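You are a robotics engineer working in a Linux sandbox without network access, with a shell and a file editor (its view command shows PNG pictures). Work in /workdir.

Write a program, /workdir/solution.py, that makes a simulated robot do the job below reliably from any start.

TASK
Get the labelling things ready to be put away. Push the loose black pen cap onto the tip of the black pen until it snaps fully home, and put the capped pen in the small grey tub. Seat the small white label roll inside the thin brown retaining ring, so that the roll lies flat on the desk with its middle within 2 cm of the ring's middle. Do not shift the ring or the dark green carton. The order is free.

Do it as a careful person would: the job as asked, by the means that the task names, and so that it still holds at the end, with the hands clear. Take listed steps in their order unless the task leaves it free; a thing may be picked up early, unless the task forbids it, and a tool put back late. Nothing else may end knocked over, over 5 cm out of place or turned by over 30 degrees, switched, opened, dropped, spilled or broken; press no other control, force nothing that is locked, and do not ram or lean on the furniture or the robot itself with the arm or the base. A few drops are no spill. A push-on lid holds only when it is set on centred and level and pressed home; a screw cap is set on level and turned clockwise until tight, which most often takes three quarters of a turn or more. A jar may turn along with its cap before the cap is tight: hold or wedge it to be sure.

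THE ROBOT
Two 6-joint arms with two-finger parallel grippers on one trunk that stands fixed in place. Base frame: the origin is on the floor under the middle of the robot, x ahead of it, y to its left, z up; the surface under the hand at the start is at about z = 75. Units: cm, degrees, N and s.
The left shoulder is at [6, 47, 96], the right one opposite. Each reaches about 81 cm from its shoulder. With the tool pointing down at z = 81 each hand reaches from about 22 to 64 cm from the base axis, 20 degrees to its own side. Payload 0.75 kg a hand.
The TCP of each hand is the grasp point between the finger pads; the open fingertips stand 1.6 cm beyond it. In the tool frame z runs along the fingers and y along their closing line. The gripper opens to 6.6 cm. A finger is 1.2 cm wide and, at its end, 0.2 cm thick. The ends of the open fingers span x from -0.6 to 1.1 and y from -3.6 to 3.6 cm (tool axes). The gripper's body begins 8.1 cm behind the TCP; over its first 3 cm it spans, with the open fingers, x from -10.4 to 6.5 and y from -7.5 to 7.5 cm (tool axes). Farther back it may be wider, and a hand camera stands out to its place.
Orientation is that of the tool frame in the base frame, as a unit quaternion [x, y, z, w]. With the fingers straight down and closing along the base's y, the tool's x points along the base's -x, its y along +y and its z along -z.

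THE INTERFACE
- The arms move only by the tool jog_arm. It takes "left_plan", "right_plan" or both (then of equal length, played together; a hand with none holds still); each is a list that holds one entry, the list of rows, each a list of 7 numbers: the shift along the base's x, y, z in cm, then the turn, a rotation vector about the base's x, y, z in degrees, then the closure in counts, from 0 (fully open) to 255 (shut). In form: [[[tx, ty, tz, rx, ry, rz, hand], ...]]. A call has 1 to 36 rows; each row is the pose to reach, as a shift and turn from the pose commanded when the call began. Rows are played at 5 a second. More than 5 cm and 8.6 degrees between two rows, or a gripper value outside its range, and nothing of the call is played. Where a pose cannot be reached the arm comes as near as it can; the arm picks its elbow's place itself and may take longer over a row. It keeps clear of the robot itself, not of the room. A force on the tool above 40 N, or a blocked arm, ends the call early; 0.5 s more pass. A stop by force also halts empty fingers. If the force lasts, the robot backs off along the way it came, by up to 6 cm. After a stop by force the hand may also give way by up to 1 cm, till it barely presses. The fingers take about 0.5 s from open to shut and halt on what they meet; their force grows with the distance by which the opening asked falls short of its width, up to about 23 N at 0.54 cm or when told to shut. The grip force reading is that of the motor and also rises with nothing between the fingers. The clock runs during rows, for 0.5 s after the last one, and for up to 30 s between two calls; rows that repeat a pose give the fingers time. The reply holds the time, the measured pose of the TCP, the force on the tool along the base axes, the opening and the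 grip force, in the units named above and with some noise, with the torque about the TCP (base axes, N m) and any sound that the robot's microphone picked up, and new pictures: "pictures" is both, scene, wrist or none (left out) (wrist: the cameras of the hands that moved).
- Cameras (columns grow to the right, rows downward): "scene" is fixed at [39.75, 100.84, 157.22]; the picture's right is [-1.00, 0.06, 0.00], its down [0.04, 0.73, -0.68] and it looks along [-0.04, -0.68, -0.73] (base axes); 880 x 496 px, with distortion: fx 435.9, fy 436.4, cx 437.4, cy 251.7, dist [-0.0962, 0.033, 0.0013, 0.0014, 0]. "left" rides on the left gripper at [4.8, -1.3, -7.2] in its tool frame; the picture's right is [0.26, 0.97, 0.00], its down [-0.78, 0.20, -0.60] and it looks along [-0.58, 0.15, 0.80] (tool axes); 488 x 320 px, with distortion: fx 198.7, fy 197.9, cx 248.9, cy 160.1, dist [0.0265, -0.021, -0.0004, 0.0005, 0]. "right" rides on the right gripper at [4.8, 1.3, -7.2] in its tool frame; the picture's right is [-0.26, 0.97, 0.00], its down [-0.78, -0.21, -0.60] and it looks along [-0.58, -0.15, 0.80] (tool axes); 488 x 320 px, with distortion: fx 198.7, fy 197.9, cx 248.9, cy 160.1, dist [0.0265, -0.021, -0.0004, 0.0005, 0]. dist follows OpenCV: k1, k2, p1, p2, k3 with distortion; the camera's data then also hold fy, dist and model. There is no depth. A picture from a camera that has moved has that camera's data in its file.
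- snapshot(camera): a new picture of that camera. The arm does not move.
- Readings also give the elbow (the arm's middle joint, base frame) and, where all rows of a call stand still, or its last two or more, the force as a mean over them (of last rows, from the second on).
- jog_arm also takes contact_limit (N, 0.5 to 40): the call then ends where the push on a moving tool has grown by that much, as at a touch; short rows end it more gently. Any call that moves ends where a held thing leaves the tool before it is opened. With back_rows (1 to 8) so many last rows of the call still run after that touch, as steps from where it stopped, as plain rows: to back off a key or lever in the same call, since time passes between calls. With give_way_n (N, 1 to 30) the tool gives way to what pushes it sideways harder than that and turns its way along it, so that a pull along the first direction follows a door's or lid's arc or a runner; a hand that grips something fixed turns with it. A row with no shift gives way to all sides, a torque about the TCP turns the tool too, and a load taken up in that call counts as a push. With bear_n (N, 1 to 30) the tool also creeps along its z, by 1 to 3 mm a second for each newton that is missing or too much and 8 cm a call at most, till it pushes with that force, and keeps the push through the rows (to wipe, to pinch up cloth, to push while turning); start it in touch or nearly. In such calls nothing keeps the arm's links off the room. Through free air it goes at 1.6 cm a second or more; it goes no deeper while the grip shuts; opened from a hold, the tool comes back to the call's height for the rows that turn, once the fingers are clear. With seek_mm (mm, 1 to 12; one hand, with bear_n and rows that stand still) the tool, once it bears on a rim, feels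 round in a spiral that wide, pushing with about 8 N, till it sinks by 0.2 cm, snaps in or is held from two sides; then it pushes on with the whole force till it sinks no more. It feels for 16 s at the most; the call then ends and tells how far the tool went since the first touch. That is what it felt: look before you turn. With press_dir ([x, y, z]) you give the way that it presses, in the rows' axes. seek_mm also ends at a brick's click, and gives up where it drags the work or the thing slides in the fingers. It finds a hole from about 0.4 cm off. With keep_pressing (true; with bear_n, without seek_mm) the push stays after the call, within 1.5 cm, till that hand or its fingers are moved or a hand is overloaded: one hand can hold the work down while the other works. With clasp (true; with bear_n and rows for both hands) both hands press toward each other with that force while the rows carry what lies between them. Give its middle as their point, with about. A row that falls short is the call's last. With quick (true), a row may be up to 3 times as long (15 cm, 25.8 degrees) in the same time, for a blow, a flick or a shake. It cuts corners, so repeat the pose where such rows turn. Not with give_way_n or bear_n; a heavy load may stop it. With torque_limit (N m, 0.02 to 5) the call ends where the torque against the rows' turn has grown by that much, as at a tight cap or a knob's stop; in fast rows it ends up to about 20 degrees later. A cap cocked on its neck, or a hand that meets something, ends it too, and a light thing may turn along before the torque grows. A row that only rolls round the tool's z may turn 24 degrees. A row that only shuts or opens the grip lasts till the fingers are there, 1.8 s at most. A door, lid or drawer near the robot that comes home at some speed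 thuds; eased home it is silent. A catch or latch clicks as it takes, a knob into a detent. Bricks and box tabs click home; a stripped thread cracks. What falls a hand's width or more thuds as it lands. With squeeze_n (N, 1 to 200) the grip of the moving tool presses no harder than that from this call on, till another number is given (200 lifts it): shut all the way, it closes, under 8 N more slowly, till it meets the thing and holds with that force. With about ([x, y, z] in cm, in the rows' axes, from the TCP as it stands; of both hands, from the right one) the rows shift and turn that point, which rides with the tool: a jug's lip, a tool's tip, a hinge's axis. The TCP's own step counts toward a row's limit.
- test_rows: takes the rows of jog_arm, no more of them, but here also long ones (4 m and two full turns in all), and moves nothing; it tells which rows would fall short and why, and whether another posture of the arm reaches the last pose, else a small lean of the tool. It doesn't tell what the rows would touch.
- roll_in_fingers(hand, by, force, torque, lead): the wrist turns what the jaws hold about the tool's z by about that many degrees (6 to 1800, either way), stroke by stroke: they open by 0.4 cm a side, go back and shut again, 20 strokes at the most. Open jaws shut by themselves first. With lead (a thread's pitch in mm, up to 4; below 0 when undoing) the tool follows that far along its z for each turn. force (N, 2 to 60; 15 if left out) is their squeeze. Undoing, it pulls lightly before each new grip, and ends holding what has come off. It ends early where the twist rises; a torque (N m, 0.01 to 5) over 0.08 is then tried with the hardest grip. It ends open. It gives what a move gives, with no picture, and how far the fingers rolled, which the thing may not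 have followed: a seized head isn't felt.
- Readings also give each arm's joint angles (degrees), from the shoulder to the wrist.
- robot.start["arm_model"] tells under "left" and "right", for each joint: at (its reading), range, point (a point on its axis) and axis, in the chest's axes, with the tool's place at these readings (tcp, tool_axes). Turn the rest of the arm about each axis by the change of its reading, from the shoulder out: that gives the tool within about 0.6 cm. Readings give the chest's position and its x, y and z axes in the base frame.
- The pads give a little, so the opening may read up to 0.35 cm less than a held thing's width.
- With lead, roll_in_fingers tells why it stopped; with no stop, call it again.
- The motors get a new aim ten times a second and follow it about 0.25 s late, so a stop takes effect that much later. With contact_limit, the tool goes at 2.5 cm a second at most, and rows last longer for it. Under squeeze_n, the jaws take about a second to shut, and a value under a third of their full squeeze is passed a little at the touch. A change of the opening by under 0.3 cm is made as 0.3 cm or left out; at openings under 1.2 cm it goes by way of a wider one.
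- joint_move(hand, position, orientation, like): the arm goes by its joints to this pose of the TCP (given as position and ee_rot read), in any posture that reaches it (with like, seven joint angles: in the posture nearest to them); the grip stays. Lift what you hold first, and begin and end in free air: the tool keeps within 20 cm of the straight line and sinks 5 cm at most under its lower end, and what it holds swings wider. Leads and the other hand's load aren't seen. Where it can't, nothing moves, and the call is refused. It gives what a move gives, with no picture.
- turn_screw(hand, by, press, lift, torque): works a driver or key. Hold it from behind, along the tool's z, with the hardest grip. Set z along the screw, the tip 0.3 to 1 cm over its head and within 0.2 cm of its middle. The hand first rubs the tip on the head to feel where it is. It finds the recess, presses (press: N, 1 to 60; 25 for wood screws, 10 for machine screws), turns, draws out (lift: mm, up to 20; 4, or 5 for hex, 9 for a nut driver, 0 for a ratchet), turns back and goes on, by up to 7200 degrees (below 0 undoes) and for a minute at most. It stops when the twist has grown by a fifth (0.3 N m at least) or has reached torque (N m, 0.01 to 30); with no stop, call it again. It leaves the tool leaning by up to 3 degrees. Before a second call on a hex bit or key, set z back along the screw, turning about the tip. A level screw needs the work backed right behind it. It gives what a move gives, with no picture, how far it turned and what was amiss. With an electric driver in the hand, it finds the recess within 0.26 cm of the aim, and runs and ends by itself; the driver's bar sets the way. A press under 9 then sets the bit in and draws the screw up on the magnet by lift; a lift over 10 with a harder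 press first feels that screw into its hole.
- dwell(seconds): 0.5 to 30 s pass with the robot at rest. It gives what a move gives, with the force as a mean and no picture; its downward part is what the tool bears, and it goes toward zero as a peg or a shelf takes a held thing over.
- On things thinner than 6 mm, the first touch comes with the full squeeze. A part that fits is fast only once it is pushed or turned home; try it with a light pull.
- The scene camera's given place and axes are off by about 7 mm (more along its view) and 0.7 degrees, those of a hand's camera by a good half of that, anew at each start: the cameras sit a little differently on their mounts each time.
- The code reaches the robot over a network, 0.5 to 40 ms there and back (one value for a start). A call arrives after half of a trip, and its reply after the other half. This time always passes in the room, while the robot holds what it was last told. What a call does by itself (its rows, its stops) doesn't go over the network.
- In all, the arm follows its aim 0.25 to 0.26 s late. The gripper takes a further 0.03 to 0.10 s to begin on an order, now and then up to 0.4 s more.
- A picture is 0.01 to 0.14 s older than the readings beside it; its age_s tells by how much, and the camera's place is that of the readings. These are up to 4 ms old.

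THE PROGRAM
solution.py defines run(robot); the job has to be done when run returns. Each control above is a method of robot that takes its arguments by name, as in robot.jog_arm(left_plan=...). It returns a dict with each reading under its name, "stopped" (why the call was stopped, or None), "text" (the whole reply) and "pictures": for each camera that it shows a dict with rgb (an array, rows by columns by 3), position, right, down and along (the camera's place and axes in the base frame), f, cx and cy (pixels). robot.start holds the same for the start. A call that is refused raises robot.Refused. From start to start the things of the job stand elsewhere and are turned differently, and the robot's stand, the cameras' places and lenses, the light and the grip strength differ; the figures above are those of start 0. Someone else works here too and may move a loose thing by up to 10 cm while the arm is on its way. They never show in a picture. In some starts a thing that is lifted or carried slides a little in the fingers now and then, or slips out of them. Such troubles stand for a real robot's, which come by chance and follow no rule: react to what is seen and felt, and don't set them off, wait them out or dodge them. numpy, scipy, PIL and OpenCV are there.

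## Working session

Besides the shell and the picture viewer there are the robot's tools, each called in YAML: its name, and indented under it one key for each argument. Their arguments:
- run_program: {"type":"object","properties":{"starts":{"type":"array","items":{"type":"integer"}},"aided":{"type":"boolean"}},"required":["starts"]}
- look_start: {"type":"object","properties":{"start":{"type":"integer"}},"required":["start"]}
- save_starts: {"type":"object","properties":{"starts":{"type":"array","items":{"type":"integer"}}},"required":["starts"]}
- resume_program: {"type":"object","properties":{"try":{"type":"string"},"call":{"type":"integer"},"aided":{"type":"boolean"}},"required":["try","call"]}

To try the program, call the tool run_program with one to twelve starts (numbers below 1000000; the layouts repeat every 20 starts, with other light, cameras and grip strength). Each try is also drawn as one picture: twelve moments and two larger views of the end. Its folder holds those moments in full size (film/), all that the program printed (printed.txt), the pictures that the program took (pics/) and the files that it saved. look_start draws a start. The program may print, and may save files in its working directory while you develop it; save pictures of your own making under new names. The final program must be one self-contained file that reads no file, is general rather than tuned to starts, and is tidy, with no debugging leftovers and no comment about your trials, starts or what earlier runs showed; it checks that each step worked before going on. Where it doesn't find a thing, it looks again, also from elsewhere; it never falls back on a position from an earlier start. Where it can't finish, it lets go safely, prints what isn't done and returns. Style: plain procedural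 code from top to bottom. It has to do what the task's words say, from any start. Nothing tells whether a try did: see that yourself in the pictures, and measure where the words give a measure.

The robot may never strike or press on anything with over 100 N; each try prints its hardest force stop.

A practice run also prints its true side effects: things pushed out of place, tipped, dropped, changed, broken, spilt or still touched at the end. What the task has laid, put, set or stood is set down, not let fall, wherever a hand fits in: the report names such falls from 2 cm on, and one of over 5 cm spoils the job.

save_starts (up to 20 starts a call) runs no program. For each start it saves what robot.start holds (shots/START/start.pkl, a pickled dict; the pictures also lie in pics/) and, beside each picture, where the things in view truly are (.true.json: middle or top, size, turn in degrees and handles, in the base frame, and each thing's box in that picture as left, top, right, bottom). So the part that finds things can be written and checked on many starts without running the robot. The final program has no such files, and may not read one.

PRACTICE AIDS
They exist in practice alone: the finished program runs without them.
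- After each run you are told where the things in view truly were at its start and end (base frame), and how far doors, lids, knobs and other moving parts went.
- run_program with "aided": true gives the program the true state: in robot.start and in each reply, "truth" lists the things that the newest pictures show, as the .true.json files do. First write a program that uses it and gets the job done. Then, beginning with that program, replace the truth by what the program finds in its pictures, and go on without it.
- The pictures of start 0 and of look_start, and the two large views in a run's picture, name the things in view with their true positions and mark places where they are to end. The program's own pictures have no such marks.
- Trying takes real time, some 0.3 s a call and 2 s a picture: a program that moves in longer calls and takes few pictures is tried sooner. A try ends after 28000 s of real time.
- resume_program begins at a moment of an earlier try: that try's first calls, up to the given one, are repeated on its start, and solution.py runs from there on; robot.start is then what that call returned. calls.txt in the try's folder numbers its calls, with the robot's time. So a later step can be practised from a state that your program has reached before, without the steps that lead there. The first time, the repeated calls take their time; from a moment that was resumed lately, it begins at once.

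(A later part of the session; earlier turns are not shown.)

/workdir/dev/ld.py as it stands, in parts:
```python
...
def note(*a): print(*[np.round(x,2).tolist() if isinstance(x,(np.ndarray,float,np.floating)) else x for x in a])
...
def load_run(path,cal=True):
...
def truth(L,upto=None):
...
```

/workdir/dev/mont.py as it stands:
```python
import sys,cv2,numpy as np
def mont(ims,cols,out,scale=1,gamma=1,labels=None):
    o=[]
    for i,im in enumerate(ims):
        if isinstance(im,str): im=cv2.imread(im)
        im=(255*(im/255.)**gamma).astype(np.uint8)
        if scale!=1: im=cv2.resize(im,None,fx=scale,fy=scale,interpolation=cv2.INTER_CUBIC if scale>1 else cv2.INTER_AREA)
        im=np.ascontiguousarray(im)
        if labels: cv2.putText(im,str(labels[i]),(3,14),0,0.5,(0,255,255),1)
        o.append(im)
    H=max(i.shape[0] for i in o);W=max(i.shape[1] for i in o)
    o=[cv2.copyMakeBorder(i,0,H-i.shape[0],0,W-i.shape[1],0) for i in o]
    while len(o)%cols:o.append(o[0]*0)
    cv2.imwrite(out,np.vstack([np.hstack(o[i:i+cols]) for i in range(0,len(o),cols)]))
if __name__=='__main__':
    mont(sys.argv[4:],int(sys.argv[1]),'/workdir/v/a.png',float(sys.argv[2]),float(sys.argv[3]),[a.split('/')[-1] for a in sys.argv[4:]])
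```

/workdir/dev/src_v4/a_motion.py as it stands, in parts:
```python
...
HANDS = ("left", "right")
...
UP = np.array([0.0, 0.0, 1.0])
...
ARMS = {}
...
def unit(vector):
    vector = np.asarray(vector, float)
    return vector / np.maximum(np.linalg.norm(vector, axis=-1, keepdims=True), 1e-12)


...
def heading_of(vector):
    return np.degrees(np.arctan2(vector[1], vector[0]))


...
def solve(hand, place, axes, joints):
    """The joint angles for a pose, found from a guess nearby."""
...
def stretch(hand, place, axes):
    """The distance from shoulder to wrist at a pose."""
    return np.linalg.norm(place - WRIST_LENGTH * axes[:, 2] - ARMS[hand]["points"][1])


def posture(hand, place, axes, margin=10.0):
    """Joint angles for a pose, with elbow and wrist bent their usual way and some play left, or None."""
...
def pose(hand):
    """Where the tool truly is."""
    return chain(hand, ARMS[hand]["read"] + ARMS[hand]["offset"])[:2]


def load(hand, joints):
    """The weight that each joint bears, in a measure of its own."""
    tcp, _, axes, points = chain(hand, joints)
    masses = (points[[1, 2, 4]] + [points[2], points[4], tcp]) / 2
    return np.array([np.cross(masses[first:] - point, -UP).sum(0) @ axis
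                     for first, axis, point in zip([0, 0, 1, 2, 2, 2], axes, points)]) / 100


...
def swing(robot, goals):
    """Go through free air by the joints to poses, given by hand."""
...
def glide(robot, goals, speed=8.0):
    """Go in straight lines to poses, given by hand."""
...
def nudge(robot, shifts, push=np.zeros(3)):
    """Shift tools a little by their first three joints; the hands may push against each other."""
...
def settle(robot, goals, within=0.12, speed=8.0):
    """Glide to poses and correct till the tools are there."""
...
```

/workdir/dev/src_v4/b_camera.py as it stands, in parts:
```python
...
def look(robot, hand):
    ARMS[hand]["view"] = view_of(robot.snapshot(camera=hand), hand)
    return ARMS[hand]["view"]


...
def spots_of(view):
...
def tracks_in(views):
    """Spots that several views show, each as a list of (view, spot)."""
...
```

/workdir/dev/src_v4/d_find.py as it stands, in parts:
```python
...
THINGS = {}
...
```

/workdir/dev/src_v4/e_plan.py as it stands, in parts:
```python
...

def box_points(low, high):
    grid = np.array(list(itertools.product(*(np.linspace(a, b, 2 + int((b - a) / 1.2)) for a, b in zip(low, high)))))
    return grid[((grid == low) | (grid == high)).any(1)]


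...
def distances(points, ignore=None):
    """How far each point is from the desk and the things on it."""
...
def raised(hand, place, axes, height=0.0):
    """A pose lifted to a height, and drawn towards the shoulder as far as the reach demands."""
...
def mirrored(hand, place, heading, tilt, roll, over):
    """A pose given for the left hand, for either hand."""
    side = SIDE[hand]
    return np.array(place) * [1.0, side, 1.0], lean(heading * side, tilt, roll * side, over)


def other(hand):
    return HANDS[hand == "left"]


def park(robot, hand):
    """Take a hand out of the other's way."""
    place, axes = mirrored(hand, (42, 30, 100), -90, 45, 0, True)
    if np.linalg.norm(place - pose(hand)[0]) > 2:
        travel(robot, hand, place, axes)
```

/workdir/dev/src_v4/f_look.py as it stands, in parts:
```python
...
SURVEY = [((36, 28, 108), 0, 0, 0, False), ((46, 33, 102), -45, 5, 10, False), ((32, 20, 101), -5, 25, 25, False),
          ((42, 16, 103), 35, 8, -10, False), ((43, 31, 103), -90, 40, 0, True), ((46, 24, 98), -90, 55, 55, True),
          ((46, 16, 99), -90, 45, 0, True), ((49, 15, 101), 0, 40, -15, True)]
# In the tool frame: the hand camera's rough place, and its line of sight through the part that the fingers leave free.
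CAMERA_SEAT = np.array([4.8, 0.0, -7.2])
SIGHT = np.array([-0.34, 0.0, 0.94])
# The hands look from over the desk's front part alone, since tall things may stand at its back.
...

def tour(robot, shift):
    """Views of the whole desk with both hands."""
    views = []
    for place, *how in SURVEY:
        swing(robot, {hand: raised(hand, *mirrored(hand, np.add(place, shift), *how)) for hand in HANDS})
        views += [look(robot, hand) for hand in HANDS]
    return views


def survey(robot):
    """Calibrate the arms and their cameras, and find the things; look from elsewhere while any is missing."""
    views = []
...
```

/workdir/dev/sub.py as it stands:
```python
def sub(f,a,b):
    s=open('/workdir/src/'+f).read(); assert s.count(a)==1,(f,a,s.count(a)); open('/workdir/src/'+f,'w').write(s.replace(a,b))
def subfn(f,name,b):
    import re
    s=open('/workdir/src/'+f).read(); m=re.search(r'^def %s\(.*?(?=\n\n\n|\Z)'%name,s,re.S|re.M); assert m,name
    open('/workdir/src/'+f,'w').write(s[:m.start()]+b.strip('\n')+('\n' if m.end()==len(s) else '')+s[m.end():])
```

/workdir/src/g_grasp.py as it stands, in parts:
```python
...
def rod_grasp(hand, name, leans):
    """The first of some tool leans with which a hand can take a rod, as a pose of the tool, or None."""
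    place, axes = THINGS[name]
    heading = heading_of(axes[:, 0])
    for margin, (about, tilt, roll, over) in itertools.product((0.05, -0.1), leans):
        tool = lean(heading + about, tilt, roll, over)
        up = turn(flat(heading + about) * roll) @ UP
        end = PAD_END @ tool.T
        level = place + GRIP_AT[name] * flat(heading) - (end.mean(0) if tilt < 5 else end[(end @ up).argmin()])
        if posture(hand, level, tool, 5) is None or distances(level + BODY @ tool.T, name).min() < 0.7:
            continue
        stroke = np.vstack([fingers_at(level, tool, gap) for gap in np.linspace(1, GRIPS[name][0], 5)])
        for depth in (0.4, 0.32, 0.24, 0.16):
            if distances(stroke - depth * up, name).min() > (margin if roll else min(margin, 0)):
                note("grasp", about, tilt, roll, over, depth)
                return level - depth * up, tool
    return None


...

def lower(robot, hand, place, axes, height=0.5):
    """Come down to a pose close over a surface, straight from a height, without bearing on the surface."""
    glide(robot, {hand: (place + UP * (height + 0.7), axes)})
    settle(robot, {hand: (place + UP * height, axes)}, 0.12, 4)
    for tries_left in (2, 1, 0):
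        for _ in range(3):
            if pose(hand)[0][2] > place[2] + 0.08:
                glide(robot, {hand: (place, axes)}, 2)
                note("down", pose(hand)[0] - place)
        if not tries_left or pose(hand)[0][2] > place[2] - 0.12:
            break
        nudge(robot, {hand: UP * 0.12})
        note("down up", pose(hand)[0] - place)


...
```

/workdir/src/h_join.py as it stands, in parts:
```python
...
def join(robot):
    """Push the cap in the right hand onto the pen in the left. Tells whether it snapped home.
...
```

```bash
cd /workdir/dev; cat > an60.py <<'E'
"""calibration quality: seen vs truth at each 'seen' and at the survey"""
from ld import *
import os
for d in sorted(sum([glob.glob('/workdir/runs/%s_*'%a) for a in sys.argv[1:]],[])):
    if not os.path.exists(d+'/log.pkl'): continue
    L=pickle.load(open(d+'/log.pkl','rb'))
    T=truth(L,27)
    if len(T)<6: continue
    S=L[27][3]['state'][1]
    c=L[-1][3]['cal']
    print(os.path.basename(d), ' '.join('%s %s'%(k,np.round(S[k][0]-T[k][0],1)) for k in ('carton','tub','roll','ring','pen','cap') if k in S))
    print('      L',np.round(c['left'][0],1),np.round(c['left'][1],1),' R',np.round(c['right'][0],1),np.round(c['right'][1],1))
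E
python3 an60.py 028 029
```

```text
028_start41 carton [ 0.3 -0.2 -0.4] tub [ 0.4 -0.1 -0.6] roll [ 0.2 -0.1 -0.4] ring [ 0.3 -0.1 -0.4] pen [ 0.3 -0.2 -0.4] cap [ 0.4 -0.6 -0.1]
      L [ 0.8  0.7 -0.5 -1.2 -1.2 -0.2] [-0.3 -0.   0.7 -0.1  0.2 -0.3]  R [ 1.5  0.8 -0.5 -4.3 -0.5  4.6] [-0.2  0.1  0.4 -0.6 -0.1 -0.1]
028_start43 carton [ 0.1  0.3 -0.4] tub [-0.1  0.4 -0.6] roll [ 0.2  0.4 -0.3] ring [ 0.5  0.2 -0.4] pen [ 0.   0.3 -0.4] cap [ 0.1 -0.  -0.2]
      L [-0.4 -0.1  0.8 -0.4 -0.1  1.4] [-0.2 -0.1  0.4  0.   0.  -0.2]  R [ 0.6  0.5 -0.4 -0.  -1.3  0.7] [ 0.3 -0.  -0.3 -0.3  0.4  0.4]
028_start44 carton [-0.4  0.3 -0.1] tub [-0.5  0.4 -0.1] roll [-0.4  0.3 -0.1] ring [-0.2  0.2 -0.3] pen [-0.5  0.3 -0.1] cap [-0.4 -0.1 -0. ]
      L [ 0.8  0.1 -0.1 -3.3  2.3  2.2] [ 0.3 -0.   0.6  0.1 -0.  -0.3]  R [ 0.1 -0.6  1.   0.9 -1.   0.2] [ 0.1 -0.3  0.5 -0.   0.5  0.2]
028_start46 carton [-0.5 -0.  -0.1] tub [-0.4  0.  -0.1] roll [-0.6  0.1  0. ] ring [-0.5  0.2 -0.1] pen [-0.6 -0.1 -0.1] cap [-0.4 -0.3  0.1]
      L [ 0.5  0.1 -0.2 -0.9  2.   0. ] [ 0.1  0.7 -0.1 -0.1 -0.2 -0.1]  R [-1.2 -0.5  0.6  3.5  1.   1.4] [-0.1 -0.3  0.  -0.4 -0.  -0.3]
028_start47 carton [-0.2  0.3 -0.2] tub [-0.2  0.5 -0.5] roll [ 0.   0.2 -0.1] ring [-0.   0.2 -0.3] pen [-0.3  0.3 -0.2] cap [-0.2 -0.  -0.2]
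      L [ 1.3  0.   0.3 -4.3  0.6  0.4] [ 0.7 -0.1 -0.7 -0.1 -0.1  0.2]  R [ 0.5  0.1 -0.  -0.5 -0.  -0.7] [ 0.4 -0.2 -0.1  0.2 -0.5 -0.2]
028_start49 carton [ 0.1 -0.2 -0.1] tub [ 0.1 -0.2 -0.2] roll [-0.  -0.2 -0. ] ring [ 0.1 -0.1 -0.2] pen [ 0.1 -0.4 -0.2] cap [ 0.2 -0.5  0. ]
      L [-1.1 -0.1 -0.   3.8 -0.1  2.3] [ 0.6  0.  -0.2 -0.  -0.1 -0.1]  R [ 0.1  0.4 -0.6 -1.1  1.2  1.8] [-0.2 -0.1  0.1  0.2 -0.2 -0. ]
028_start50 carton [ 1.   0.4 -0.2] tub [ 0.9  0.3 -0.4] roll [ 1.   0.5 -0.2] ring [ 1.2  0.4 -0.3] pen [ 1.   0.7 -0.4] cap [ 1.2  0.3 -0.3]
      L [ 0.   0.1 -0.1 -1.  -1.9  2.9] [-0.3 -0.3 -0.2  0.3  0.1 -0.1]  R [-0.4  0.4 -0.6  2.6 -2.8  2.6] [-0.3 -0.2  0.3  0.1  0.4 -0.1]
028_start52 carton [0.  0.4 0.1] tub [0.  0.2 0.1] roll [0.1 0.5 0.2] ring [ 0.2  0.4 -0.1] pen [-0.   0.7  0. ] cap [0.2 0.2 0.2]
      L [ 0.9  0.1 -0.1 -3.1  0.1  2.9] [ 0.1 -0.   0.1  0.2 -0.3 -0.2]  R [-0.2 -0.5  0.2  1.7 -0.4 -0.8] [ 0.4  0.1  0.  -0.2 -0.4  0.1]
029_start42 carton [ 0.  -0.1 -0.1] tub [-0.  -0.2 -0.3] roll [-0.1  0.  -0.1] ring [ 0.   0.  -0.2] pen [-0.1 -0.3 -0.1] cap [ 0.1 -0.3 -0. ]
      L [-1.3 -0.2 -0.   3.6  0.9  2.9] [-0.  -0.3 -0.   0.   0.   0. ]  R [-0.1  0.1 -0.1  0.   0.4 -1.4] [-0.3  0.2 -0.2 -0.2 -0.5 -0.2]
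029_start45 carton [-0.2  0.1  0.2] tub [-0.1 -0.  -0.1] roll [-0.2  0.2  0.3] ring [-0.1  0.1  0.2] pen [-0.3 -0.   0.3] cap [-0.3 -0.2  0.3]
      L [ 0.1 -0.3 -0.1 -0.1  1.5 -1.2] [ 0.6 -0.1  0.1  0.2 -0.4 -0.3]  R [ 0.3 -0.6  0.3  0.3 -0.3  3. ] [ 0.1  0.5 -0.3 -0.2 -0.1 -0.1]
029_start48 carton [ 0.6 -0.3  0.5] tub [ 0.9 -0.2  0.1] roll [ 0.6 -0.1  0.1] ring [ 0.7 -0.   0. ] pen [ 0.6 -0.4  0.5] cap [ 0.6 -0.6  0.7]
      L [ 2.4 -0.3 -0.2 -5.  -2.8  2.5] [ 0.   0.4  0.3 -0.   0.2 -0. ]  R [-0.5 -0.3 -0.4  0.7 -0.2 -3.4] [ 0.5 -0.1 -0.2  0.2 -0.   0.1]
029_start50 carton [ 1.1  0.3 -0.3] tub [ 1.   0.2 -0.5] roll [ 1.1  0.5 -0.2] ring [ 1.2  0.3 -0.3] pen [ 1.   0.6 -0.5] cap [ 0.9  0.1 -0. ]
      L [ 0.1  0.4 -0.3 -1.  -1.9  3. ] [-0.3 -0.3 -0.2  0.4  0.2 -0.1]  R [-0.5  0.4 -0.6  2.5 -2.9  2.5] [-0.3 -0.1  0.3  0.1  0.4 -0.2]
029_start51 carton [-0.6 -0.7  0. ] tub [-0.3 -0.6 -0.3] roll [-0.8  0.2 -0.8] ring [-0.6  0.2 -0.9] pen [-0.7 -0.8  0. ] cap [-0.8 -0.8 -0. ]
      L [-0.1 -0.5  0.4  2.8 -0.3  2.6] [ 0.2  0.1  0.1  0.3 -0.1  0.1]  R [-0.3  0.7  0.4  1.6  0.5  0.2] [-0.3 -0.2  0.8 -0.2 -0.1  0.1]
029_start52 carton [0.2 0.5 0. ] tub [ 0.2  0.3 -0. ] roll [0.1 0.5 0.2] ring [ 0.2  0.4 -0.1] pen [0.1 0.5 0.1] cap [0.2 0.2 0.2]
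      L [ 0.6  0.2 -0.1 -3.   0.1  2.9] [ 0.1 -0.   0.1  0.2 -0.3 -0.2]  R [-0.2 -0.4  0.1  1.7 -0.4 -0.9] [ 0.4  0.1  0.  -0.2 -0.3  0.2]
```

```bash
cd /workdir/dev; cat > an61.py <<'E'
"""cross-arm tracks in the survey"""
from ld import *
import os
for a in sys.argv[1:]:
  for d in sorted(glob.glob('/workdir/runs/%s*'%a)):
    L,V=load_run(d)
    V=[v for v in V if 'tour' in v['stack']][:16]
    tr=tracks_in(V)
    cross=[t for t in tr if len({V[i]['hand'] for i,_ in t})==2]
    def resid(t):
        A=np.zeros((3,3));b=np.zeros(3)
        for i,k in t:
            r=unit(V[i]['axes']@spots_of(V[i])[0][k]);P=np.eye(3)-np.outer(r,r);A+=P;b+=P@V[i]['eye']
        X=np.linalg.solve(A+1e-9*np.eye(3),b); e=[]
        for i,k in t:
            l=(X-V[i]['eye'])@V[i]['axes']; e.append(np.linalg.norm(l[:2]/l[2]-spots_of(V[i])[0][k][:2])*198)
        return X,max(e)
    R=[resid(t) for t in cross]
    e=np.array([r[1] for r in R])
    print(os.path.basename(d),'tracks',len(tr),'cross',len(cross),'good',(e<1).sum(),'1-3',((e>1)&(e<3)).sum(),'3-8',((e>3)&(e<8)).sum())
    if len(sys.argv)==2:
        for t,(X,x) in zip(cross,R): print([i for i,_ in t],X,round(x,1))
E
python3 an61.py 029_start51; python3 an61.py 028 029_start4
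```

```text
029_start51 tracks 384 cross 9 good 0 1-3 2 3-8 7
[4, 2, 6, 15] [67.27 45.58 79.04] 5.0
[6, 4, 15] [78.35 46.3  77.96] 3.1
[6, 4, 15] [68.25 44.69 79.54] 5.0
[15, 6] [57.59  1.43 85.56] 5.5
[15, 6] [57.59  1.43 85.56] 5.5
[15, 6] [79.76 44.19 84.88] 5.1
[15, 6] [66.08 33.51 77.77] 3.0
[15, 6] [64.57 34.46 78.11] 3.1
[15, 6] [62.4  38.15 76.02] 2.8
028_start41 tracks 418 cross 37 good 26 1-3 2 3-8 4
028_start43 tracks 461 cross 58 good 42 1-3 7 3-8 4
028_start44 tracks 399 cross 48 good 37 1-3 6 3-8 2
028_start46 tracks 454 cross 52 good 43 1-3 7 3-8 1
028_start47 tracks 461 cross 80 good 59 1-3 15 3-8 4
028_start49 tracks 438 cross 43 good 33 1-3 4 3-8 2
028_start50 tracks 485 cross 41 good 26 1-3 9 3-8 4
028_start52 tracks 387 cross 18 good 13 1-3 2 3-8 0
029_start42 tracks 461 cross 51 good 38 1-3 7 3-8 3
029_start45 tracks 448 cross 64 good 49 1-3 8 3-8 3
029_start48 tracks 405 cross 64 good 47 1-3 13 3-8 0
```

```bash
cd /workdir/dev; cat mont.py; python3 - <<'E'
from ld import *
L,V=load_run('/workdir/runs/029_start51')
V=[v for v in V if 'tour' in v['stack']][:16]
mont([v['rgb'] for v in V],4)
E
```

```text
import sys,cv2,numpy as np
def mont(ims,cols,out,scale=1,gamma=1,labels=None):
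    o=[]
    for i,im in enumerate(ims):
        if isinstance(im,str): im=cv2.imread(im)
        im=(255*(im/255.)**gamma).astype(np.uint8)
        if scale!=1: im=cv2.resize(im,None,fx=scale,fy=scale,interpolation=cv2.INTER_CUBIC if scale>1 else cv2.INTER_AREA)
        im=np.ascontiguousarray(im)
        if labels: cv2.putText(im,str(labels[i]),(3,14),0,0.5,(0,255,255),1)
        o.append(im)
    H=max(i.shape[0] for i in o);W=max(i.shape[1] for i in o)
    o=[cv2.copyMakeBorder(i,0,H-i.shape[0],0,W-i.shape[1],0) for i in o]
    while len(o)%cols:o.append(o[0]*0)
    cv2.imwrite(out,np.vstack([np.hstack(o[i:i+cols]) for i in range(0,len(o),cols)]))
if __name__=='__main__':
    mont(sys.argv[4:],int(sys.argv[1]),'/workdir/v/a.png',float(sys.argv[2]),float(sys.argv[3]),[a.split('/')[-1] for a in sys.argv[4:]])Traceback (most recent call last):
  File "<stdin>", line 4, in <module>
TypeError: mont() missing 1 required positional argument: 'out'
```

View /workdir/v/a.png

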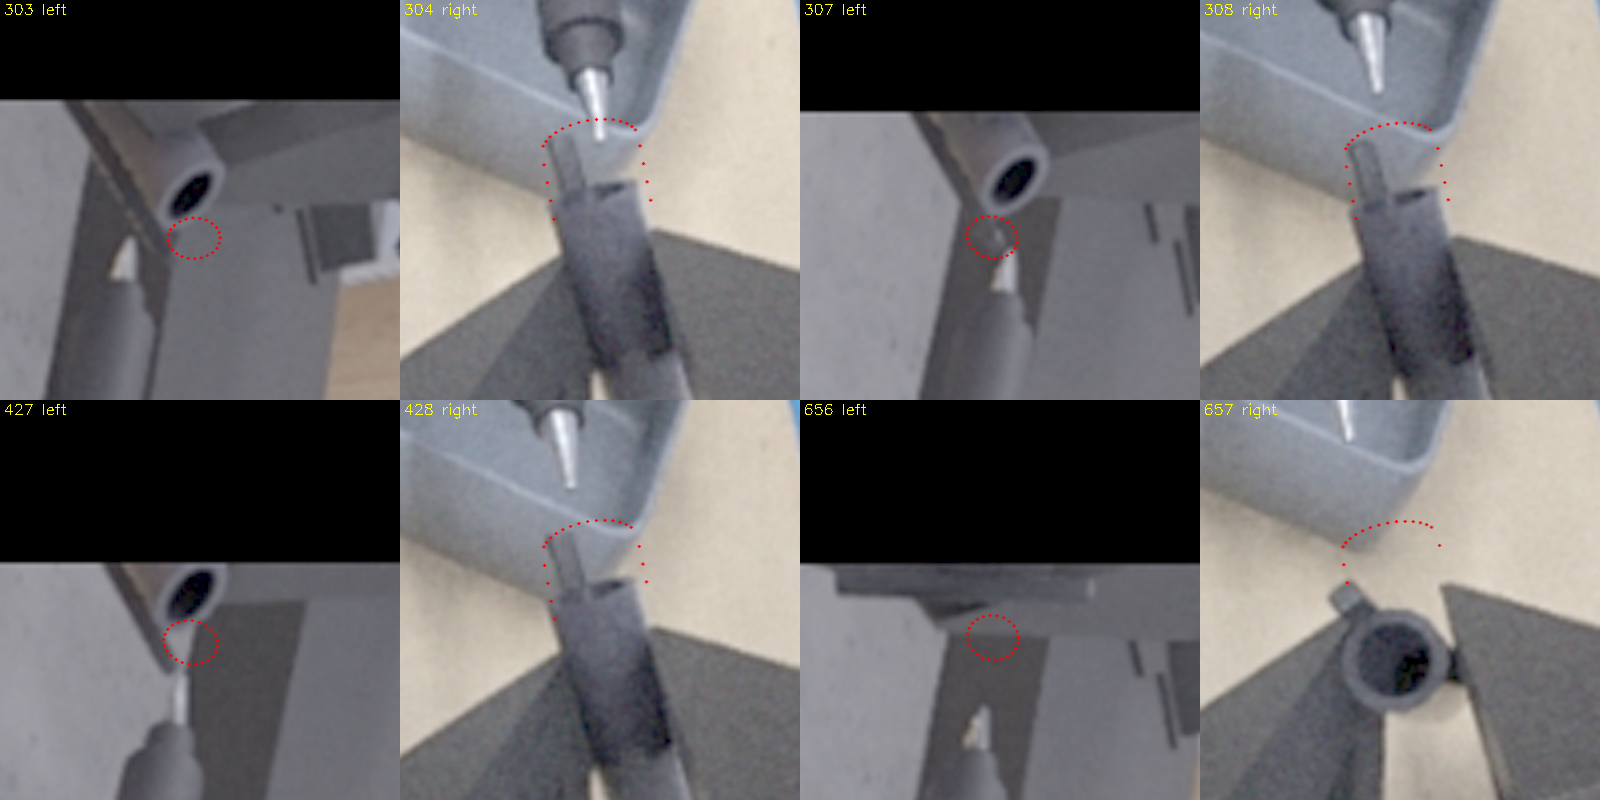

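```bash
cd /workdir/dev; python3 - <<'E'
from ld import *
L,V=load_run('/workdir/runs/029_start51')
V=[v for v in V if 'tour' in v['stack']][:16]
mont([v['rgb'][...,::-1] for v in V],4,'/workdir/v/a.png',0.8,labels=range(16))
E
```

```text
(no output)
```

View /workdir/v/a.png

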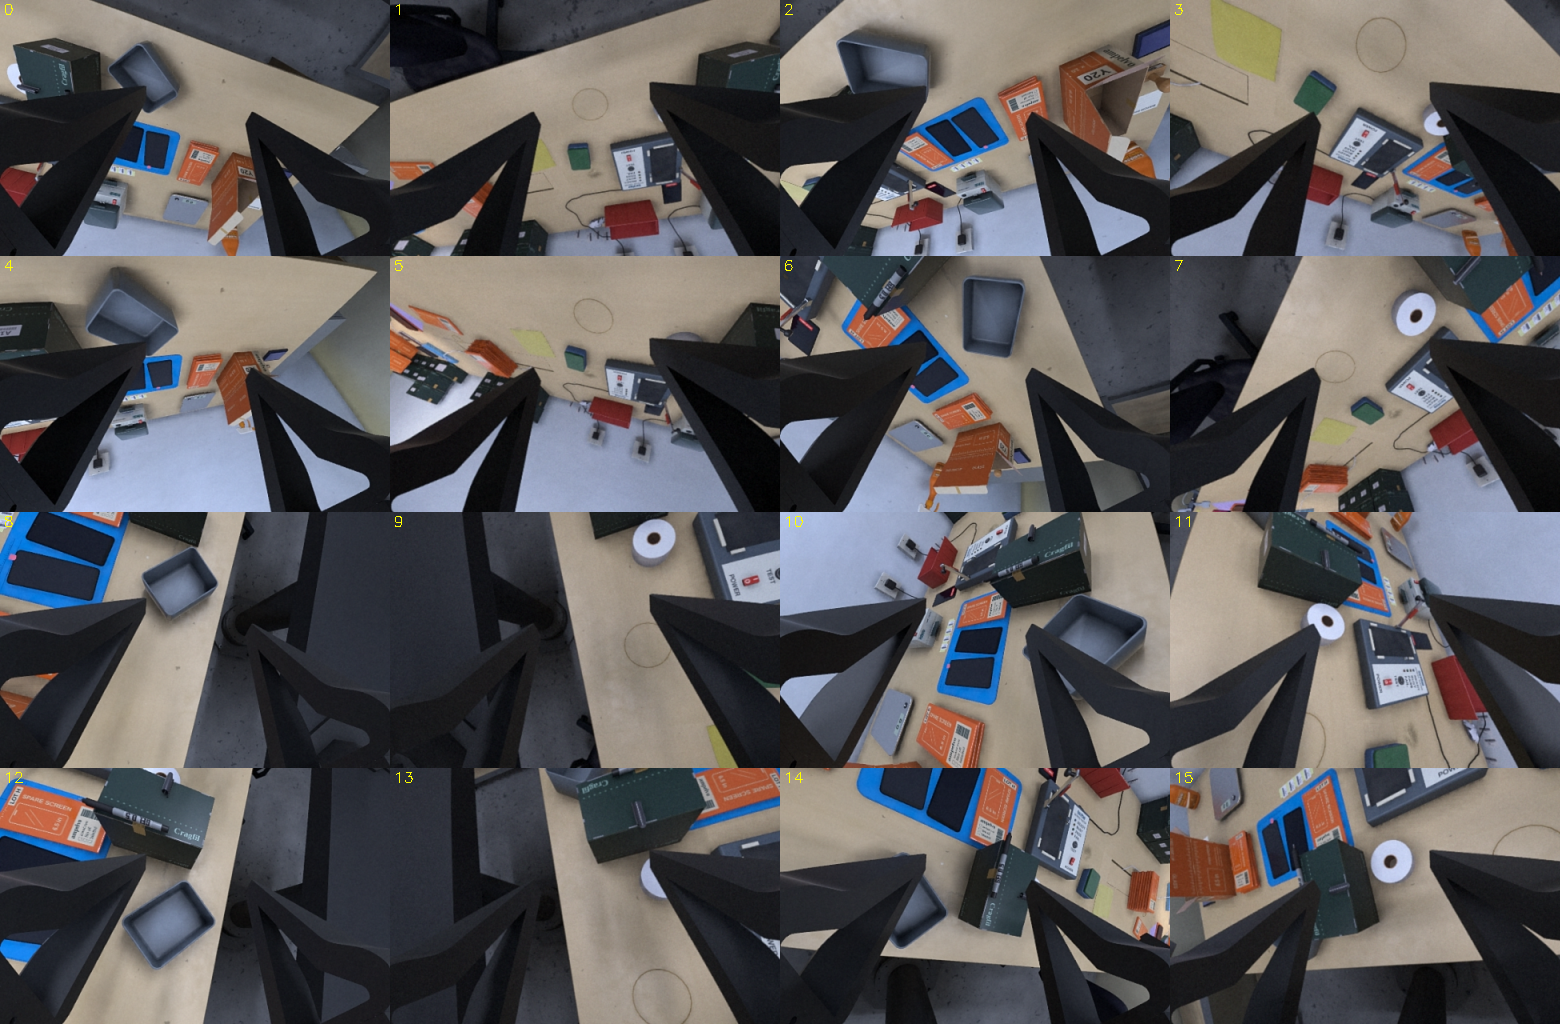

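```bash
cd /workdir/dev; sed -n 7,24p ../runs/029_start52/notes.txt | cut -c1-150; grep -h " down " ../runs/029_*/notes.txt | wc -l; for r in ../runs/029_*; do echo $r; grep -E " down | gap " $r/notes.txt | cut -c1-80 | tr '\n' ';'; echo; done; cat an52.py
```

```text
25 cap [52.93, -8.31, 85.86] 92.06
28 grasp 0 45 -5 True 0.4
34 seen pen [57.2, -0.46, 85.55] 0.2
34 grasp 0 45 -5 True 0.24
45 down [-0.09, -0.09, 0.55]
46 down [0.11, 0.04, 0.09]
47 down [0.14, 0.03, 0.43]
49 gap pen 0.0
51 TROUBLE cap_pen the fingers missed the pen
52 grasp 0 45 -5 True 0.24
58 seen pen [57.16, -0.4, 85.56] 0.81
58 grasp 0 45 -5 True 0.24
69 down [0.04, -0.17, 0.12]
70 down [0.12, 0.05, 0.08]
72 gap pen 0.84
76 grasp 0 45 0 True 0.4
82 seen cap [52.78, -8.32, 85.95] 90.23
82 grasp 0 45 0 True 0.4
67
../runs/029_start42
42 down [-0.02, -0.04, 0.17];43 down [-0.01, -0.06, 0.0];45 gap pen 0.85;60 down [0.05, 0.02, -0.07];62 gap cap 1.11;155 down [0.22, 0.05, 0.29];156 down [-0.07, -0.07, -0.08];158 gap roll 2.81;172 down [0.1, 0.04, 0.16];173 down [-0.02, -0.05, -0.11];
../runs/029_start45
40 down [0.05, 0.07, 0.26];41 down [-0.0, -0.04, 0.04];43 gap pen 0.86;58 down [-0.02, 0.05, 0.1];59 down [0.03, 0.05, 0.08];61 gap cap 0.93;180 down [0.01, -0.04, -0.03];182 gap roll 2.91;193 down [-0.11, 0.0, 0.07];
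../runs/029_start48
39 down [0.05, -0.05, 0.02];41 gap pen 0.83;59 down [0.1, -0.12, -0.03];61 gap cap 0.94;156 down [0.06, -0.0, 0.3];157 down [0.05, -0.03, 0.25];158 down [0.06, -0.03, 0.22];172 down [-0.02, -0.08, 0.11];173 down [0.01, -0.03, 0.11];174 down [0.04, -0.01, 0.12];193 down [-0.07, -0.17, 0.1];194 down [-0.11, -0.15, 0.03];196 gap pen 0.86;213 down [0.1, 0.01, -0.03];215 gap cap 0.9;290 down [-0.05, 0.03, -0.04];292 gap roll 2.92;311 down [0.03, -0.07, -0.03];313 gap roll 2.92;324 down [0.01, 0.01, 0.09];325 down [0.08, 0.04, 0.07];
../runs/029_start50
42 down [0.09, 0.03, -0.06];65 down [-0.06, -0.12, 0.12];66 down [0.08, 0.0, 0.09];67 down [0.13, 0.15, 0.04];69 gap pen 0.86;84 down [0.14, -0.04, 0.13];85 down [0.04, 0.01, 0.12];86 down [0.02, 0.04, 0.05];88 gap cap 1.11;155 down [0.19, 0.06, 0.21];156 down [0.06, 0.05, -0.03];158 gap roll 2.77;169 down [0.07, -0.02, 0.29];170 down [0.09, 0.0, 0.27];171 down [0.09, -0.0, 0.29];
../runs/029_start51
39 down [0.01, 0.07, -0.05];41 gap pen 0.84;60 down [0.03, -0.02, 0.05];62 gap cap 1.12;156 down [0.04, -0.12, 0.8];157 down [0.14, -0.16, 0.75];158 down [0.17, -0.17, 0.79];169 down [0.03, 0.03, 0.09];170 down [0.07, 0.01, 0.03];188 down [-0.05, 0.01, 0.03];190 gap pen 0.84;202 down [0.01, -0.02, 0.02];224 down [0.09, 0.02, 0.2];225 down [0.18, 0.07, 0.11];226 down [0.18, 0.07, 0.1];228 gap roll 3.05;240 down [-0.03, 0.04, 0.28];241 down [-0.0, 0.05, 0.27];242 down [0.01, 0.05, 0.26];
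../runs/029_start52
45 down [-0.09, -0.09, 0.55];46 down [0.11, 0.04, 0.09];47 down [0.14, 0.03, 0.43];49 gap pen 0.0;69 down [0.04, -0.17, 0.12];70 down [0.12, 0.05, 0.08];72 gap pen 0.84;93 down [-0.04, 0.03, -0.12];94 down up [0.06, -0.01, -0.12];95 down up [0.13, -0.04, 0.05];97 gap cap 0.89;185 down [-0.07, -0.08, -0.06];187 gap roll 2.83;198 down [-0.0, -0.07, 0.12];199 down [0.01, -0.07, 0.1];200 down [0.11, 0.03, 0.09];
from ld import *
run=sys.argv[1]; a,b=int(sys.argv[2]),int(sys.argv[3]); h=sys.argv[4]
L=pickle.load(open(run+'/log.pkl','rb')); r=R0(); r.start=L[0][2]; set_up(r)
for hh in HANDS: ARMS[hh]['offset'],ARMS[hh]['mount']=L[-1][3]['cal'][hh]
for i in range(a,b):
    if 'left_ee_rot' not in L[i][2]: continue
    take_readings(L[i][2]); st=L[i+1][3]['state'][0][h]
    nxt=L[i][3]['state'][0][h]
    aim=st['aim']; rd=ARMS[h]['read']
    print(i,L[i][3]['stack'][-3:-1],'tcp',pose(h)[0],'read',rd,'read-aim-sag',rd-aim-SAG*load(h,rd),'way',nxt['way'],'bias',nxt['bias'])
print('band',BAND+BAND_BY_LOAD*np.abs(load(h,rd)),'stretch',stretch(h,*pose(h)))
```

```bash
cd /workdir/dev; python3 an52.py ../runs/029_start52 35 49 left | cut -c1-260
```

```text
35 ['swing', 'follow'] tcp [55.53  1.61 89.15] read [  50.66   51.91   50.54  -38.51   50.74 -110.11] read-aim-sag [-0.05 -1.56  1.46 -1.04 -0.95  1.22] way [ 1.  1. -1.  1.  1. -1.] bias [ 0.14 -0.29  1.01 -0.9  -0.54  1.  ]
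36 ['take', 'set_gap'] tcp [55.54  1.56 89.22] read [  50.68   52.06   50.06  -38.26   51.09 -110.3 ] read-aim-sag [-0.03 -1.41  0.98 -0.78 -0.6   1.04] way [ 1.  1. -1.  1.  1. -1.] bias [ 0.1  -0.27  1.08 -0.9  -0.67  1.05]
37 ['glide', 'follow'] tcp [57.02 -0.37 87.88] read [  50.79   61.75   33.73  -35.42   56.31 -115.43] read-aim-sag [ 0.03 -1.52  1.35 -1.17 -0.77  1.41] way [ 1.  1. -1.  1.  1. -1.] bias [ 0.1  -0.27  1.08 -0.9  -0.67  1.05]
38 ['glide', 'follow'] tcp [56.97 -0.43 86.88] read [  50.75   62.37   34.24  -35.38   55.43 -115.24] read-aim-sag [ 0.3  -1.2   0.45 -0.5  -0.36  0.69] way [-1.  1.  1. -1. -1.  1.] bias [ 0.14 -0.21  1.01 -0.98 -0.59  1.2 ]
39 ['settle', 'nudge'] tcp [57.12 -0.39 87.64] read [  50.68   61.75   34.28  -35.58   55.47 -115.29] read-aim-sag [ 0.3   1.15  0.36 -0.7  -0.31  0.64] way [-1. -1.  1. -1. -1.  1.] bias [ 0.16  0.04  0.87 -0.75 -0.58  0.95]
40 ['settle', 'nudge'] tcp [56.9  -0.46 86.89] read [  50.87   62.31   34.43  -35.69   55.43 -114.96] read-aim-sag [ 0.21 -1.19  0.44 -0.82 -0.36  0.98] way [ 1.  1.  1. -1. -1.  1.] bias [ 0.16  0.04  0.87 -0.75 -0.58  0.95]
41 ['settle', 'nudge'] tcp [57.12 -0.27 87.34] read [  50.59   61.83   34.55  -35.49   55.41 -115.42] read-aim-sag [ 0.31  1.23  0.56 -0.61 -0.37  0.52] way [-1. -1.  1. -1. -1.  1.] bias [ 0.16  0.04  0.87 -0.75 -0.58  0.95]
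42 ['settle', 'nudge'] tcp [57.2  -0.35 87.48] read [  50.58   61.84   34.4   -35.59   55.19 -115.11] read-aim-sag [-0.03 -1.57  1.23 -0.71 -0.6   0.83] way [ 1.  1. -1. -1. -1.  1.] bias [ 0.16  0.04  0.87 -0.75 -0.58  0.95]
43 ['settle', 'nudge'] tcp [56.97 -0.24 86.51] read [  50.71   62.15   35.44  -36.01   54.81 -114.68] read-aim-sag [ 0.03 -1.29  1.3  -1.14 -0.97  1.26] way [ 1.  1.  1. -1. -1.  1.] bias [ 0.16  0.04  0.87 -0.75 -0.58  0.95]
44 ['settle', 'nudge'] tcp [57.05 -0.51 88.39] read [  50.76   60.57   35.44  -35.85   54.77 -114.74] read-aim-sag [ 0.07  0.2   2.16 -0.98 -1.02  1.19] way [ 1. -1. -1. -1. -1.  1.] bias [ 0.16  0.04  0.87 -0.75 -0.58  0.95]
45 ['glide', 'follow'] tcp [56.97 -0.45 87.27] read [  50.83   61.54   35.45  -36.13   54.67 -114.26] read-aim-sag [ 0.14 -2.06  1.83 -0.73 -1.01  0.91] way [ 1.  1. -1. -1.  1.  1.] bias [ 0.16  0.04  0.87 -0.75 -0.58  0.95]
46 ['glide', 'follow'] tcp [57.16 -0.32 86.81] read [  50.64   62.86   33.49  -35.54   55.77 -115.24] read-aim-sag [ 0.28 -1.17  0.28 -0.53 -0.06  0.31] way [-1.  1. -1.  1.  1. -1.] bias [ 0.24 -0.38  1.29 -0.84 -0.73  1.03]
47 ['glide', 'follow'] tcp [57.19 -0.33 87.15] read [  50.58   61.6    35.63  -36.22   54.18 -114.23] read-aim-sag [-0.09  0.64  1.29 -0.59 -0.8   0.59] way [ 1. -1.  1. -1. -1.  1.] bias [ 0.18  0.01  0.87 -0.52 -0.31  0.61]
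band [0.13 1.33 0.36 0.15 0.22 0.15] stretch 59.229480138036536
```

```bash
cd /workdir/dev; cat > an62.py <<'E'
from ld import *
import os,re
for d in sorted(glob.glob('/workdir/runs/0[12][0-9]_*')):
    if not os.path.exists(d+'/notes.txt'): continue
    N=open(d+'/notes.txt').read().split('\n')
    S=[l for l in N if 'slipped' in l and 'TROUBLE' in l]
    if not S or 'injected' in ''.join(N) : continue
    L=pickle.load(open(d+'/log.pkl','rb'))
    for l in S:
        i=int(l.split()[0]); e=L[i]; h=[h for h in HANDS if e[3]['state'][0][h]['held'] and e[2][h+'_finger_gap']<0.4]
        if not h: continue
        h=h[0]
        j=max(k for k in range(i) if L[k][3]['stack'][-3:-1]==['take','set_gap'])
        print(os.path.basename(d),l.split()[4],'/'.join(e[3]['stack'][1:-2]),'at',e[2][h+'_position'],'from',L[j][2][h+'_position'],'dt',round(e[2]['time']-L[j][2]['time'],1))
E
python3 an62.py | cut -c1-200
```

```text
Traceback (most recent call last):
  File "/workdir/dev/an62.py", line 8, in <module>
    L=pickle.load(open(d+'/log.pkl','rb'))
                  ~~~~^^^^^^^^^^^^^^^^^^^
FileNotFoundError: [Errno 2] No such file or directory: '/workdir/runs/022_start9/log.pkl'
```

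```bash
cd /workdir/dev; sed -i "s#if not os.path.exists(d+'/notes.txt'): continue#if not os.path.exists(d+'/notes.txt') or not os.path.exists(d+'/log.pkl'): continue#" an62.py; python3 an62.py | cut -c1-200; grep -l slipped ../runs/*/notes.txt | wc -l;  ls -d ../runs/0[2]* | wc -l; grep -H "TROUBLE.*slipped" ../runs/*/notes.txt | cut -c9-120; df -h /workdir | tail -1
```

```text
024_start16 roll seat_roll/<genexpr>/take/rise/glide at [50.32, -17.52, 83.78] from [50.43, -17.54, 78.88] dt 2.1
024_start6 roll seat_roll/<genexpr>/take/rise/glide at [50.35, -14.88, 83.9] from [50.42, -14.79, 78.72] dt 2.4
028_start44 roll seat_roll/<genexpr>/take/rise/glide at [49.34, -12.52, 83.38] from [49.25, -12.52, 78.76] dt 2.0
18
51
022_start9/notes.txt:243 TROUBLE seat_roll the roll slipped out of the fingers
024_start16/notes.txt:134 TROUBLE seat_roll the roll slipped out of the fingers
024_start6/notes.txt:135 TROUBLE seat_roll the roll slipped out of the fingers
025_start1/notes.txt:45 TROUBLE cap_pen the pen slipped out of the fingers
025_start1/notes.txt:167 TROUBLE seat_roll the roll slipped out of the fingers
025_start1/notes.txt:191 TROUBLE seat_roll the roll slipped out of the fingers
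025_start2/notes.txt:46 TROUBLE cap_pen the pen slipped out of the fingers
025_start3/notes.txt:61 TROUBLE cap_pen the cap slipped out of the fingers
025_start3/notes.txt:82 TROUBLE cap_pen the cap slipped out of the fingers
025_start4/notes.txt:62 TROUBLE cap_pen the cap slipped out of the fingers
025_start5/notes.txt:99 TROUBLE stow_pen the pen slipped out of the fingers
025_start8/notes.txt:116 TROUBLE stow_pen the pen slipped out of the fingers
026_start25/notes.txt:98 TROUBLE stow_pen the pen slipped out of the fingers
026_start25/notes.txt:165 TROUBLE seat_roll the roll slipped out of the fingers
026_start27/notes.txt:64 TROUBLE cap_pen the pen slipped out of the fingers
026_start27/notes.txt:65 TROUBLE cap_pen the cap slipped out of the fingers
026_start32/notes.txt:46 TROUBLE cap_pen the pen slipped out of the fingers
026_start34/notes.txt:114 TROUBLE stow_pen the pen slipped out of the fingers
026_start35/notes.txt:106 TROUBLE stow_pen the pen slipped out of the fingers
026_start39/notes.txt:105 TROUBLE stow_pen the pen slipped out of the fingers
028_start44/notes.txt:143 TROUBLE seat_roll the roll slipped out of the fingers
029_start48/notes.txt:293 TROUBLE seat_roll the roll slipped out of the fingers
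/dev/vda        252G  4.6G   77G   6% /
```

```bash
cd /workdir/dev; cat t8.py | cut -c1-200; sed -n 8,30p ../runs/026_start27/notes.txt | cut -c1-220; python3 - <<'E'
from ld import *
L=pickle.load(open('/workdir/runs/026_start27/log.pkl','rb'))
for i in range(56,68):
    e=L[i]; print(i,e[3]['stack'][1:],e[2].get('time'),e[2].get('left_position'),e[2].get('left_finger_gap'),e[2].get('right_position'),e[2].get('right_finger_gap'))
E
```

```text
_TUBS={0: [41.5, 23.1], 1: [43.7, 25.6], 2: [45.6, 15.8], 3: [35.9, 25.4], 4: [34.9, 22.5], 5: [40.2, 20.3], 6: [48.3, 18.4], 7: [38.8, 30.8], 8: [45.8, 17.4], 9: [35.9, 14.5], 10: [46.5, 18.0], 11: [

def _layout(robot):
    c=[x for x in robot.start["truth"] if x["name"]=="desk waste tub"][0]["centre"]
    return min(_TUBS,key=lambda s:abs(_TUBS[s][0]-c[0])+abs(_TUBS[s][1]-c[1]))
_DROPS={1:("rise","left",False),2:("park","left",False),3:("rise","right",False),4:("travel","right",False),5:("leave_cap","left",True),8:("look_round","left",True),
        7:("travel","left",False),12:("park","left",False),13:("travel","right",False),14:("leave_cap","left",True),15:("look_round","left",True),17:("rise","right",False),18:("rise","left",False),19:
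_DONE=[]
def _wrap(fname):
    f=globals()[fname]
    def g(robot,*a,**k):
        out=f(robot,*a,**k)
        where,hand,capped=_DROPS.get(_layout(robot),(None,0,0))
        if where==fname and not _DONE and (holds(hand,"pen") or holds(hand,"cap")) and snapped()==capped and (not a or a[0]==hand) and (fname!="travel" or ARMS["right"]["held"]):
            _DONE.append(1); note("TROUBLE injected drop",fname,hand,held_pose(hand)[0])
            robot.jog_arm(**{hand+"_plan":[[[0,0,0,0,0,0,170]]*3]})
            play(robot,{hand:[ARMS[hand]["aim"]]*5})
        return out
    globals()[fname]=g
for _n in ("rise","park","travel","leave_cap","look_round"): _wrap(_n)
28 grasp 0 45 0 True 0.4
34 seen pen [51.74, 4.62, 85.77] -0.11
34 grasp 0 45 0 True 0.4
39 down [-0.04, -0.05, -0.07]
41 gap pen 0.85
45 grasp 0 45 0 True 0.32
51 seen cap [47.78, -3.51, 85.61] 90.55
51 grasp 0 45 0 True 0.4
57 down [-0.16, 0.12, -0.1]
59 gap cap 1.1
62 TROUBLE injected drop travel left [43.91, 14.45, 94.32]
63 REPLY jog_arm attempt/cap_pen/join/g None ['heard: thud, thud']
64 REPLY jog_arm attempt/cap_pen/join/g/play None ['heard: thud']
64 TROUBLE cap_pen the pen slipped out of the fingers
65 REPLY jog_arm attempt/cap_pen/fetch/take/g/park/g/travel/swing/follow/play stopped in row 11 (right hand): the held thing left the tool; the commanded pose is now the measured one ['heard: thud, thud, thud']
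65 TROUBLE cap_pen the cap slipped out of the fingers
97 TROUBLE cap_pen the pen cannot be found
128 TROUBLE cap_pen the pen cannot be found
159 TROUBLE cap_pen the pen cannot be found
166 seen roll [43.01, -36.07, 78.48] -0.0
173 down [-0.14, 0.01, -0.19]
175 gap roll 2.9
178 roll in hand [-0.02, 0.04, -0.01] [-0.15, -0.24, -0.0] 0.72
56 ['cap_pen', 'fetch', 'take', 'lower', 'settle', 'nudge', 'play'] 110.7 [42.71, 29.63, 101.44] 0.85 [47.95, -4.38, 87.28] 2.2
57 ['cap_pen', 'fetch', 'take', 'lower', 'glide', 'follow', 'play'] 111.7 [42.7, 29.63, 101.45] 0.85 [47.85, -4.33, 86.73] 2.2
58 ['cap_pen', 'fetch', 'take', 'look'] None None None None None
59 ['cap_pen', 'fetch', 'take', 'set_gap', 'play'] 113.0 [42.7, 29.63, 101.46] 0.85 [47.92, -4.34, 86.74] 1.1
60 ['cap_pen', 'fetch', 'take', 'g', 'rise', 'glide', 'follow', 'play'] 114.8 [42.68, 29.66, 101.48] 0.85 [47.82, -4.42, 91.86] 1.1
61 ['cap_pen', 'join', 'g', 'travel', 'swing', 'follow', 'play'] 117.2 [42.68, 29.66, 101.51] 0.85 [43.91, -4.44, 95.16] 1.1
62 ['cap_pen', 'join', 'g', 'travel', 'swing', 'follow', 'play'] 121.1 [45.73, 14.56, 96.17] 0.85 [43.89, -4.49, 95.18] 1.1
63 ['cap_pen', 'join', 'g'] 122.5 [45.75, 14.54, 96.17] 2.23 [43.86, -4.5, 95.2] 1.1
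64 ['cap_pen', 'join', 'g', 'play'] 124.2 [45.76, 14.52, 96.18] 0.0 [43.85, -4.49, 95.24] 1.1
65 ['cap_pen', 'fetch', 'take', 'g', 'park', 'g', 'travel', 'swing', 'follow', 'play'] 127.4 [45.74, 14.51, 96.18] 0.0 [45.26, -20.56, 98.06] 0.0
66 ['cap_pen', 'fetch', 'take', 'g', 'park', 'g', 'travel', 'swing', 'follow', 'play'] 129.3 [45.75, 14.5, 96.18] 0.0 [42.14, -30.07, 100.01] 0.0
67 ['cap_pen', 'fetch', 'take', 'set_gap', 'play'] 130.8 [45.75, 14.49, 96.19] 6.57 [42.05, -30.13, 100.01] 0.0
```

```bash
cd /workdir/dev; cp -r ../src src_v5; python3 - <<'E'
from sub import *
sub('f_look.py','''          ((46, 16, 99), -90, 45, 0, True), ((49, 15, 101), 0, 40, -15, True)]
''','''          ((46, 16, 99), -90, 45, 0, True), ((49, 15, 101), 0, 40, -15, True)]
# From the middle both hands see the same things, which ties their calibrations together.
MIDDLE = ((45, 1, 102), -20, 45, 0, True)
''')
subfn('f_look.py','tour','''def tour(robot, shift):
    """Views of the whole desk with both hands."""
    views = []
    for place, *how in SURVEY:
        swing(robot, {hand: raised(hand, *mirrored(hand, np.add(place, shift), *how)) for hand in HANDS})
        views += [look(robot, hand) for hand in HANDS]
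    for hand in reversed(HANDS):
        swing(robot, {hand: mirrored(hand, *MIDDLE), other(hand): mirrored(other(hand), *PARKING)})
        views.append(look(robot, hand))
    return views
''')
sub('e_plan.py','''def box_points(low, high):''','''PARKING = ((42, 30, 97), -90, 45, 0, True)


def box_points(low, high):''')
sub('e_plan.py','''    place, axes = mirrored(hand, (42, 30, 100), -90, 45, 0, True)
''','''    place, axes = mirrored(hand, *PARKING)
    place = place - UP * (6 if ARMS[hand]["held"] else 0)
''')
subfn('g_grasp.py','lower','''def lower(robot, hand, place, axes, height=0.5):
    """Come down to a pose close over a surface, straight from a height, without bearing on the surface."""
    glide(robot, {hand: (place + UP * (height + 0.7), axes)})
    settle(robot, {hand: (place + UP * height, axes)}, 0.12, 4)
    for slack in (0.1, 0.1, 0.13, 0.2, 0.3):
        if pose(hand)[0][2] > place[2] + slack:
            glide(robot, {hand: (place, axes)}, 2)
            note("down", pose(hand)[0] - place)
        elif pose(hand)[0][2] < place[2] - max(slack, 0.12):
            nudge(robot, {hand: UP * 0.12})
            note("down up", pose(hand)[0] - place)
''')
sub('g_grasp.py','''    place, axes = THINGS[name]
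    heading = heading_of(axes[:, 0])
''','''    place, axes = THINGS[name]
    place, heading = place + UP * max(0.35 - distances(place[None], name)[0], 0), heading_of(axes[:, 0])
''')
E
python3 - <<'E'
from ld import *
L,V=load_run('/workdir/runs/029_start51')
for h in HANDS:
    for P in MIDDLE,PARKING,((42,30,91),-90,45,0,True):
        p=mirrored(h,*P); print(h,stretch(h,*p),posture(h,*p))
E
python3 build.py
```

```text
left 52.55063810791103 [  58.01   26.73   70.95  -34.85   49.68 -126.88]
left 39.15617671090552 [  4.57   6.97 110.72  49.65  67.77  72.41]
left 37.250779147970704 [  4.57  13.26 115.35  53.78  60.98  62.9 ]
right 52.53496969979852 [  57.99   26.71   70.98  -34.85   49.67 -126.9 ]
right 39.15471695773843 [  4.53   6.99 110.72  49.64  67.79  72.37]
right 37.249244724636206 [  4.53  13.28 115.36  53.76  61.    62.87]
```

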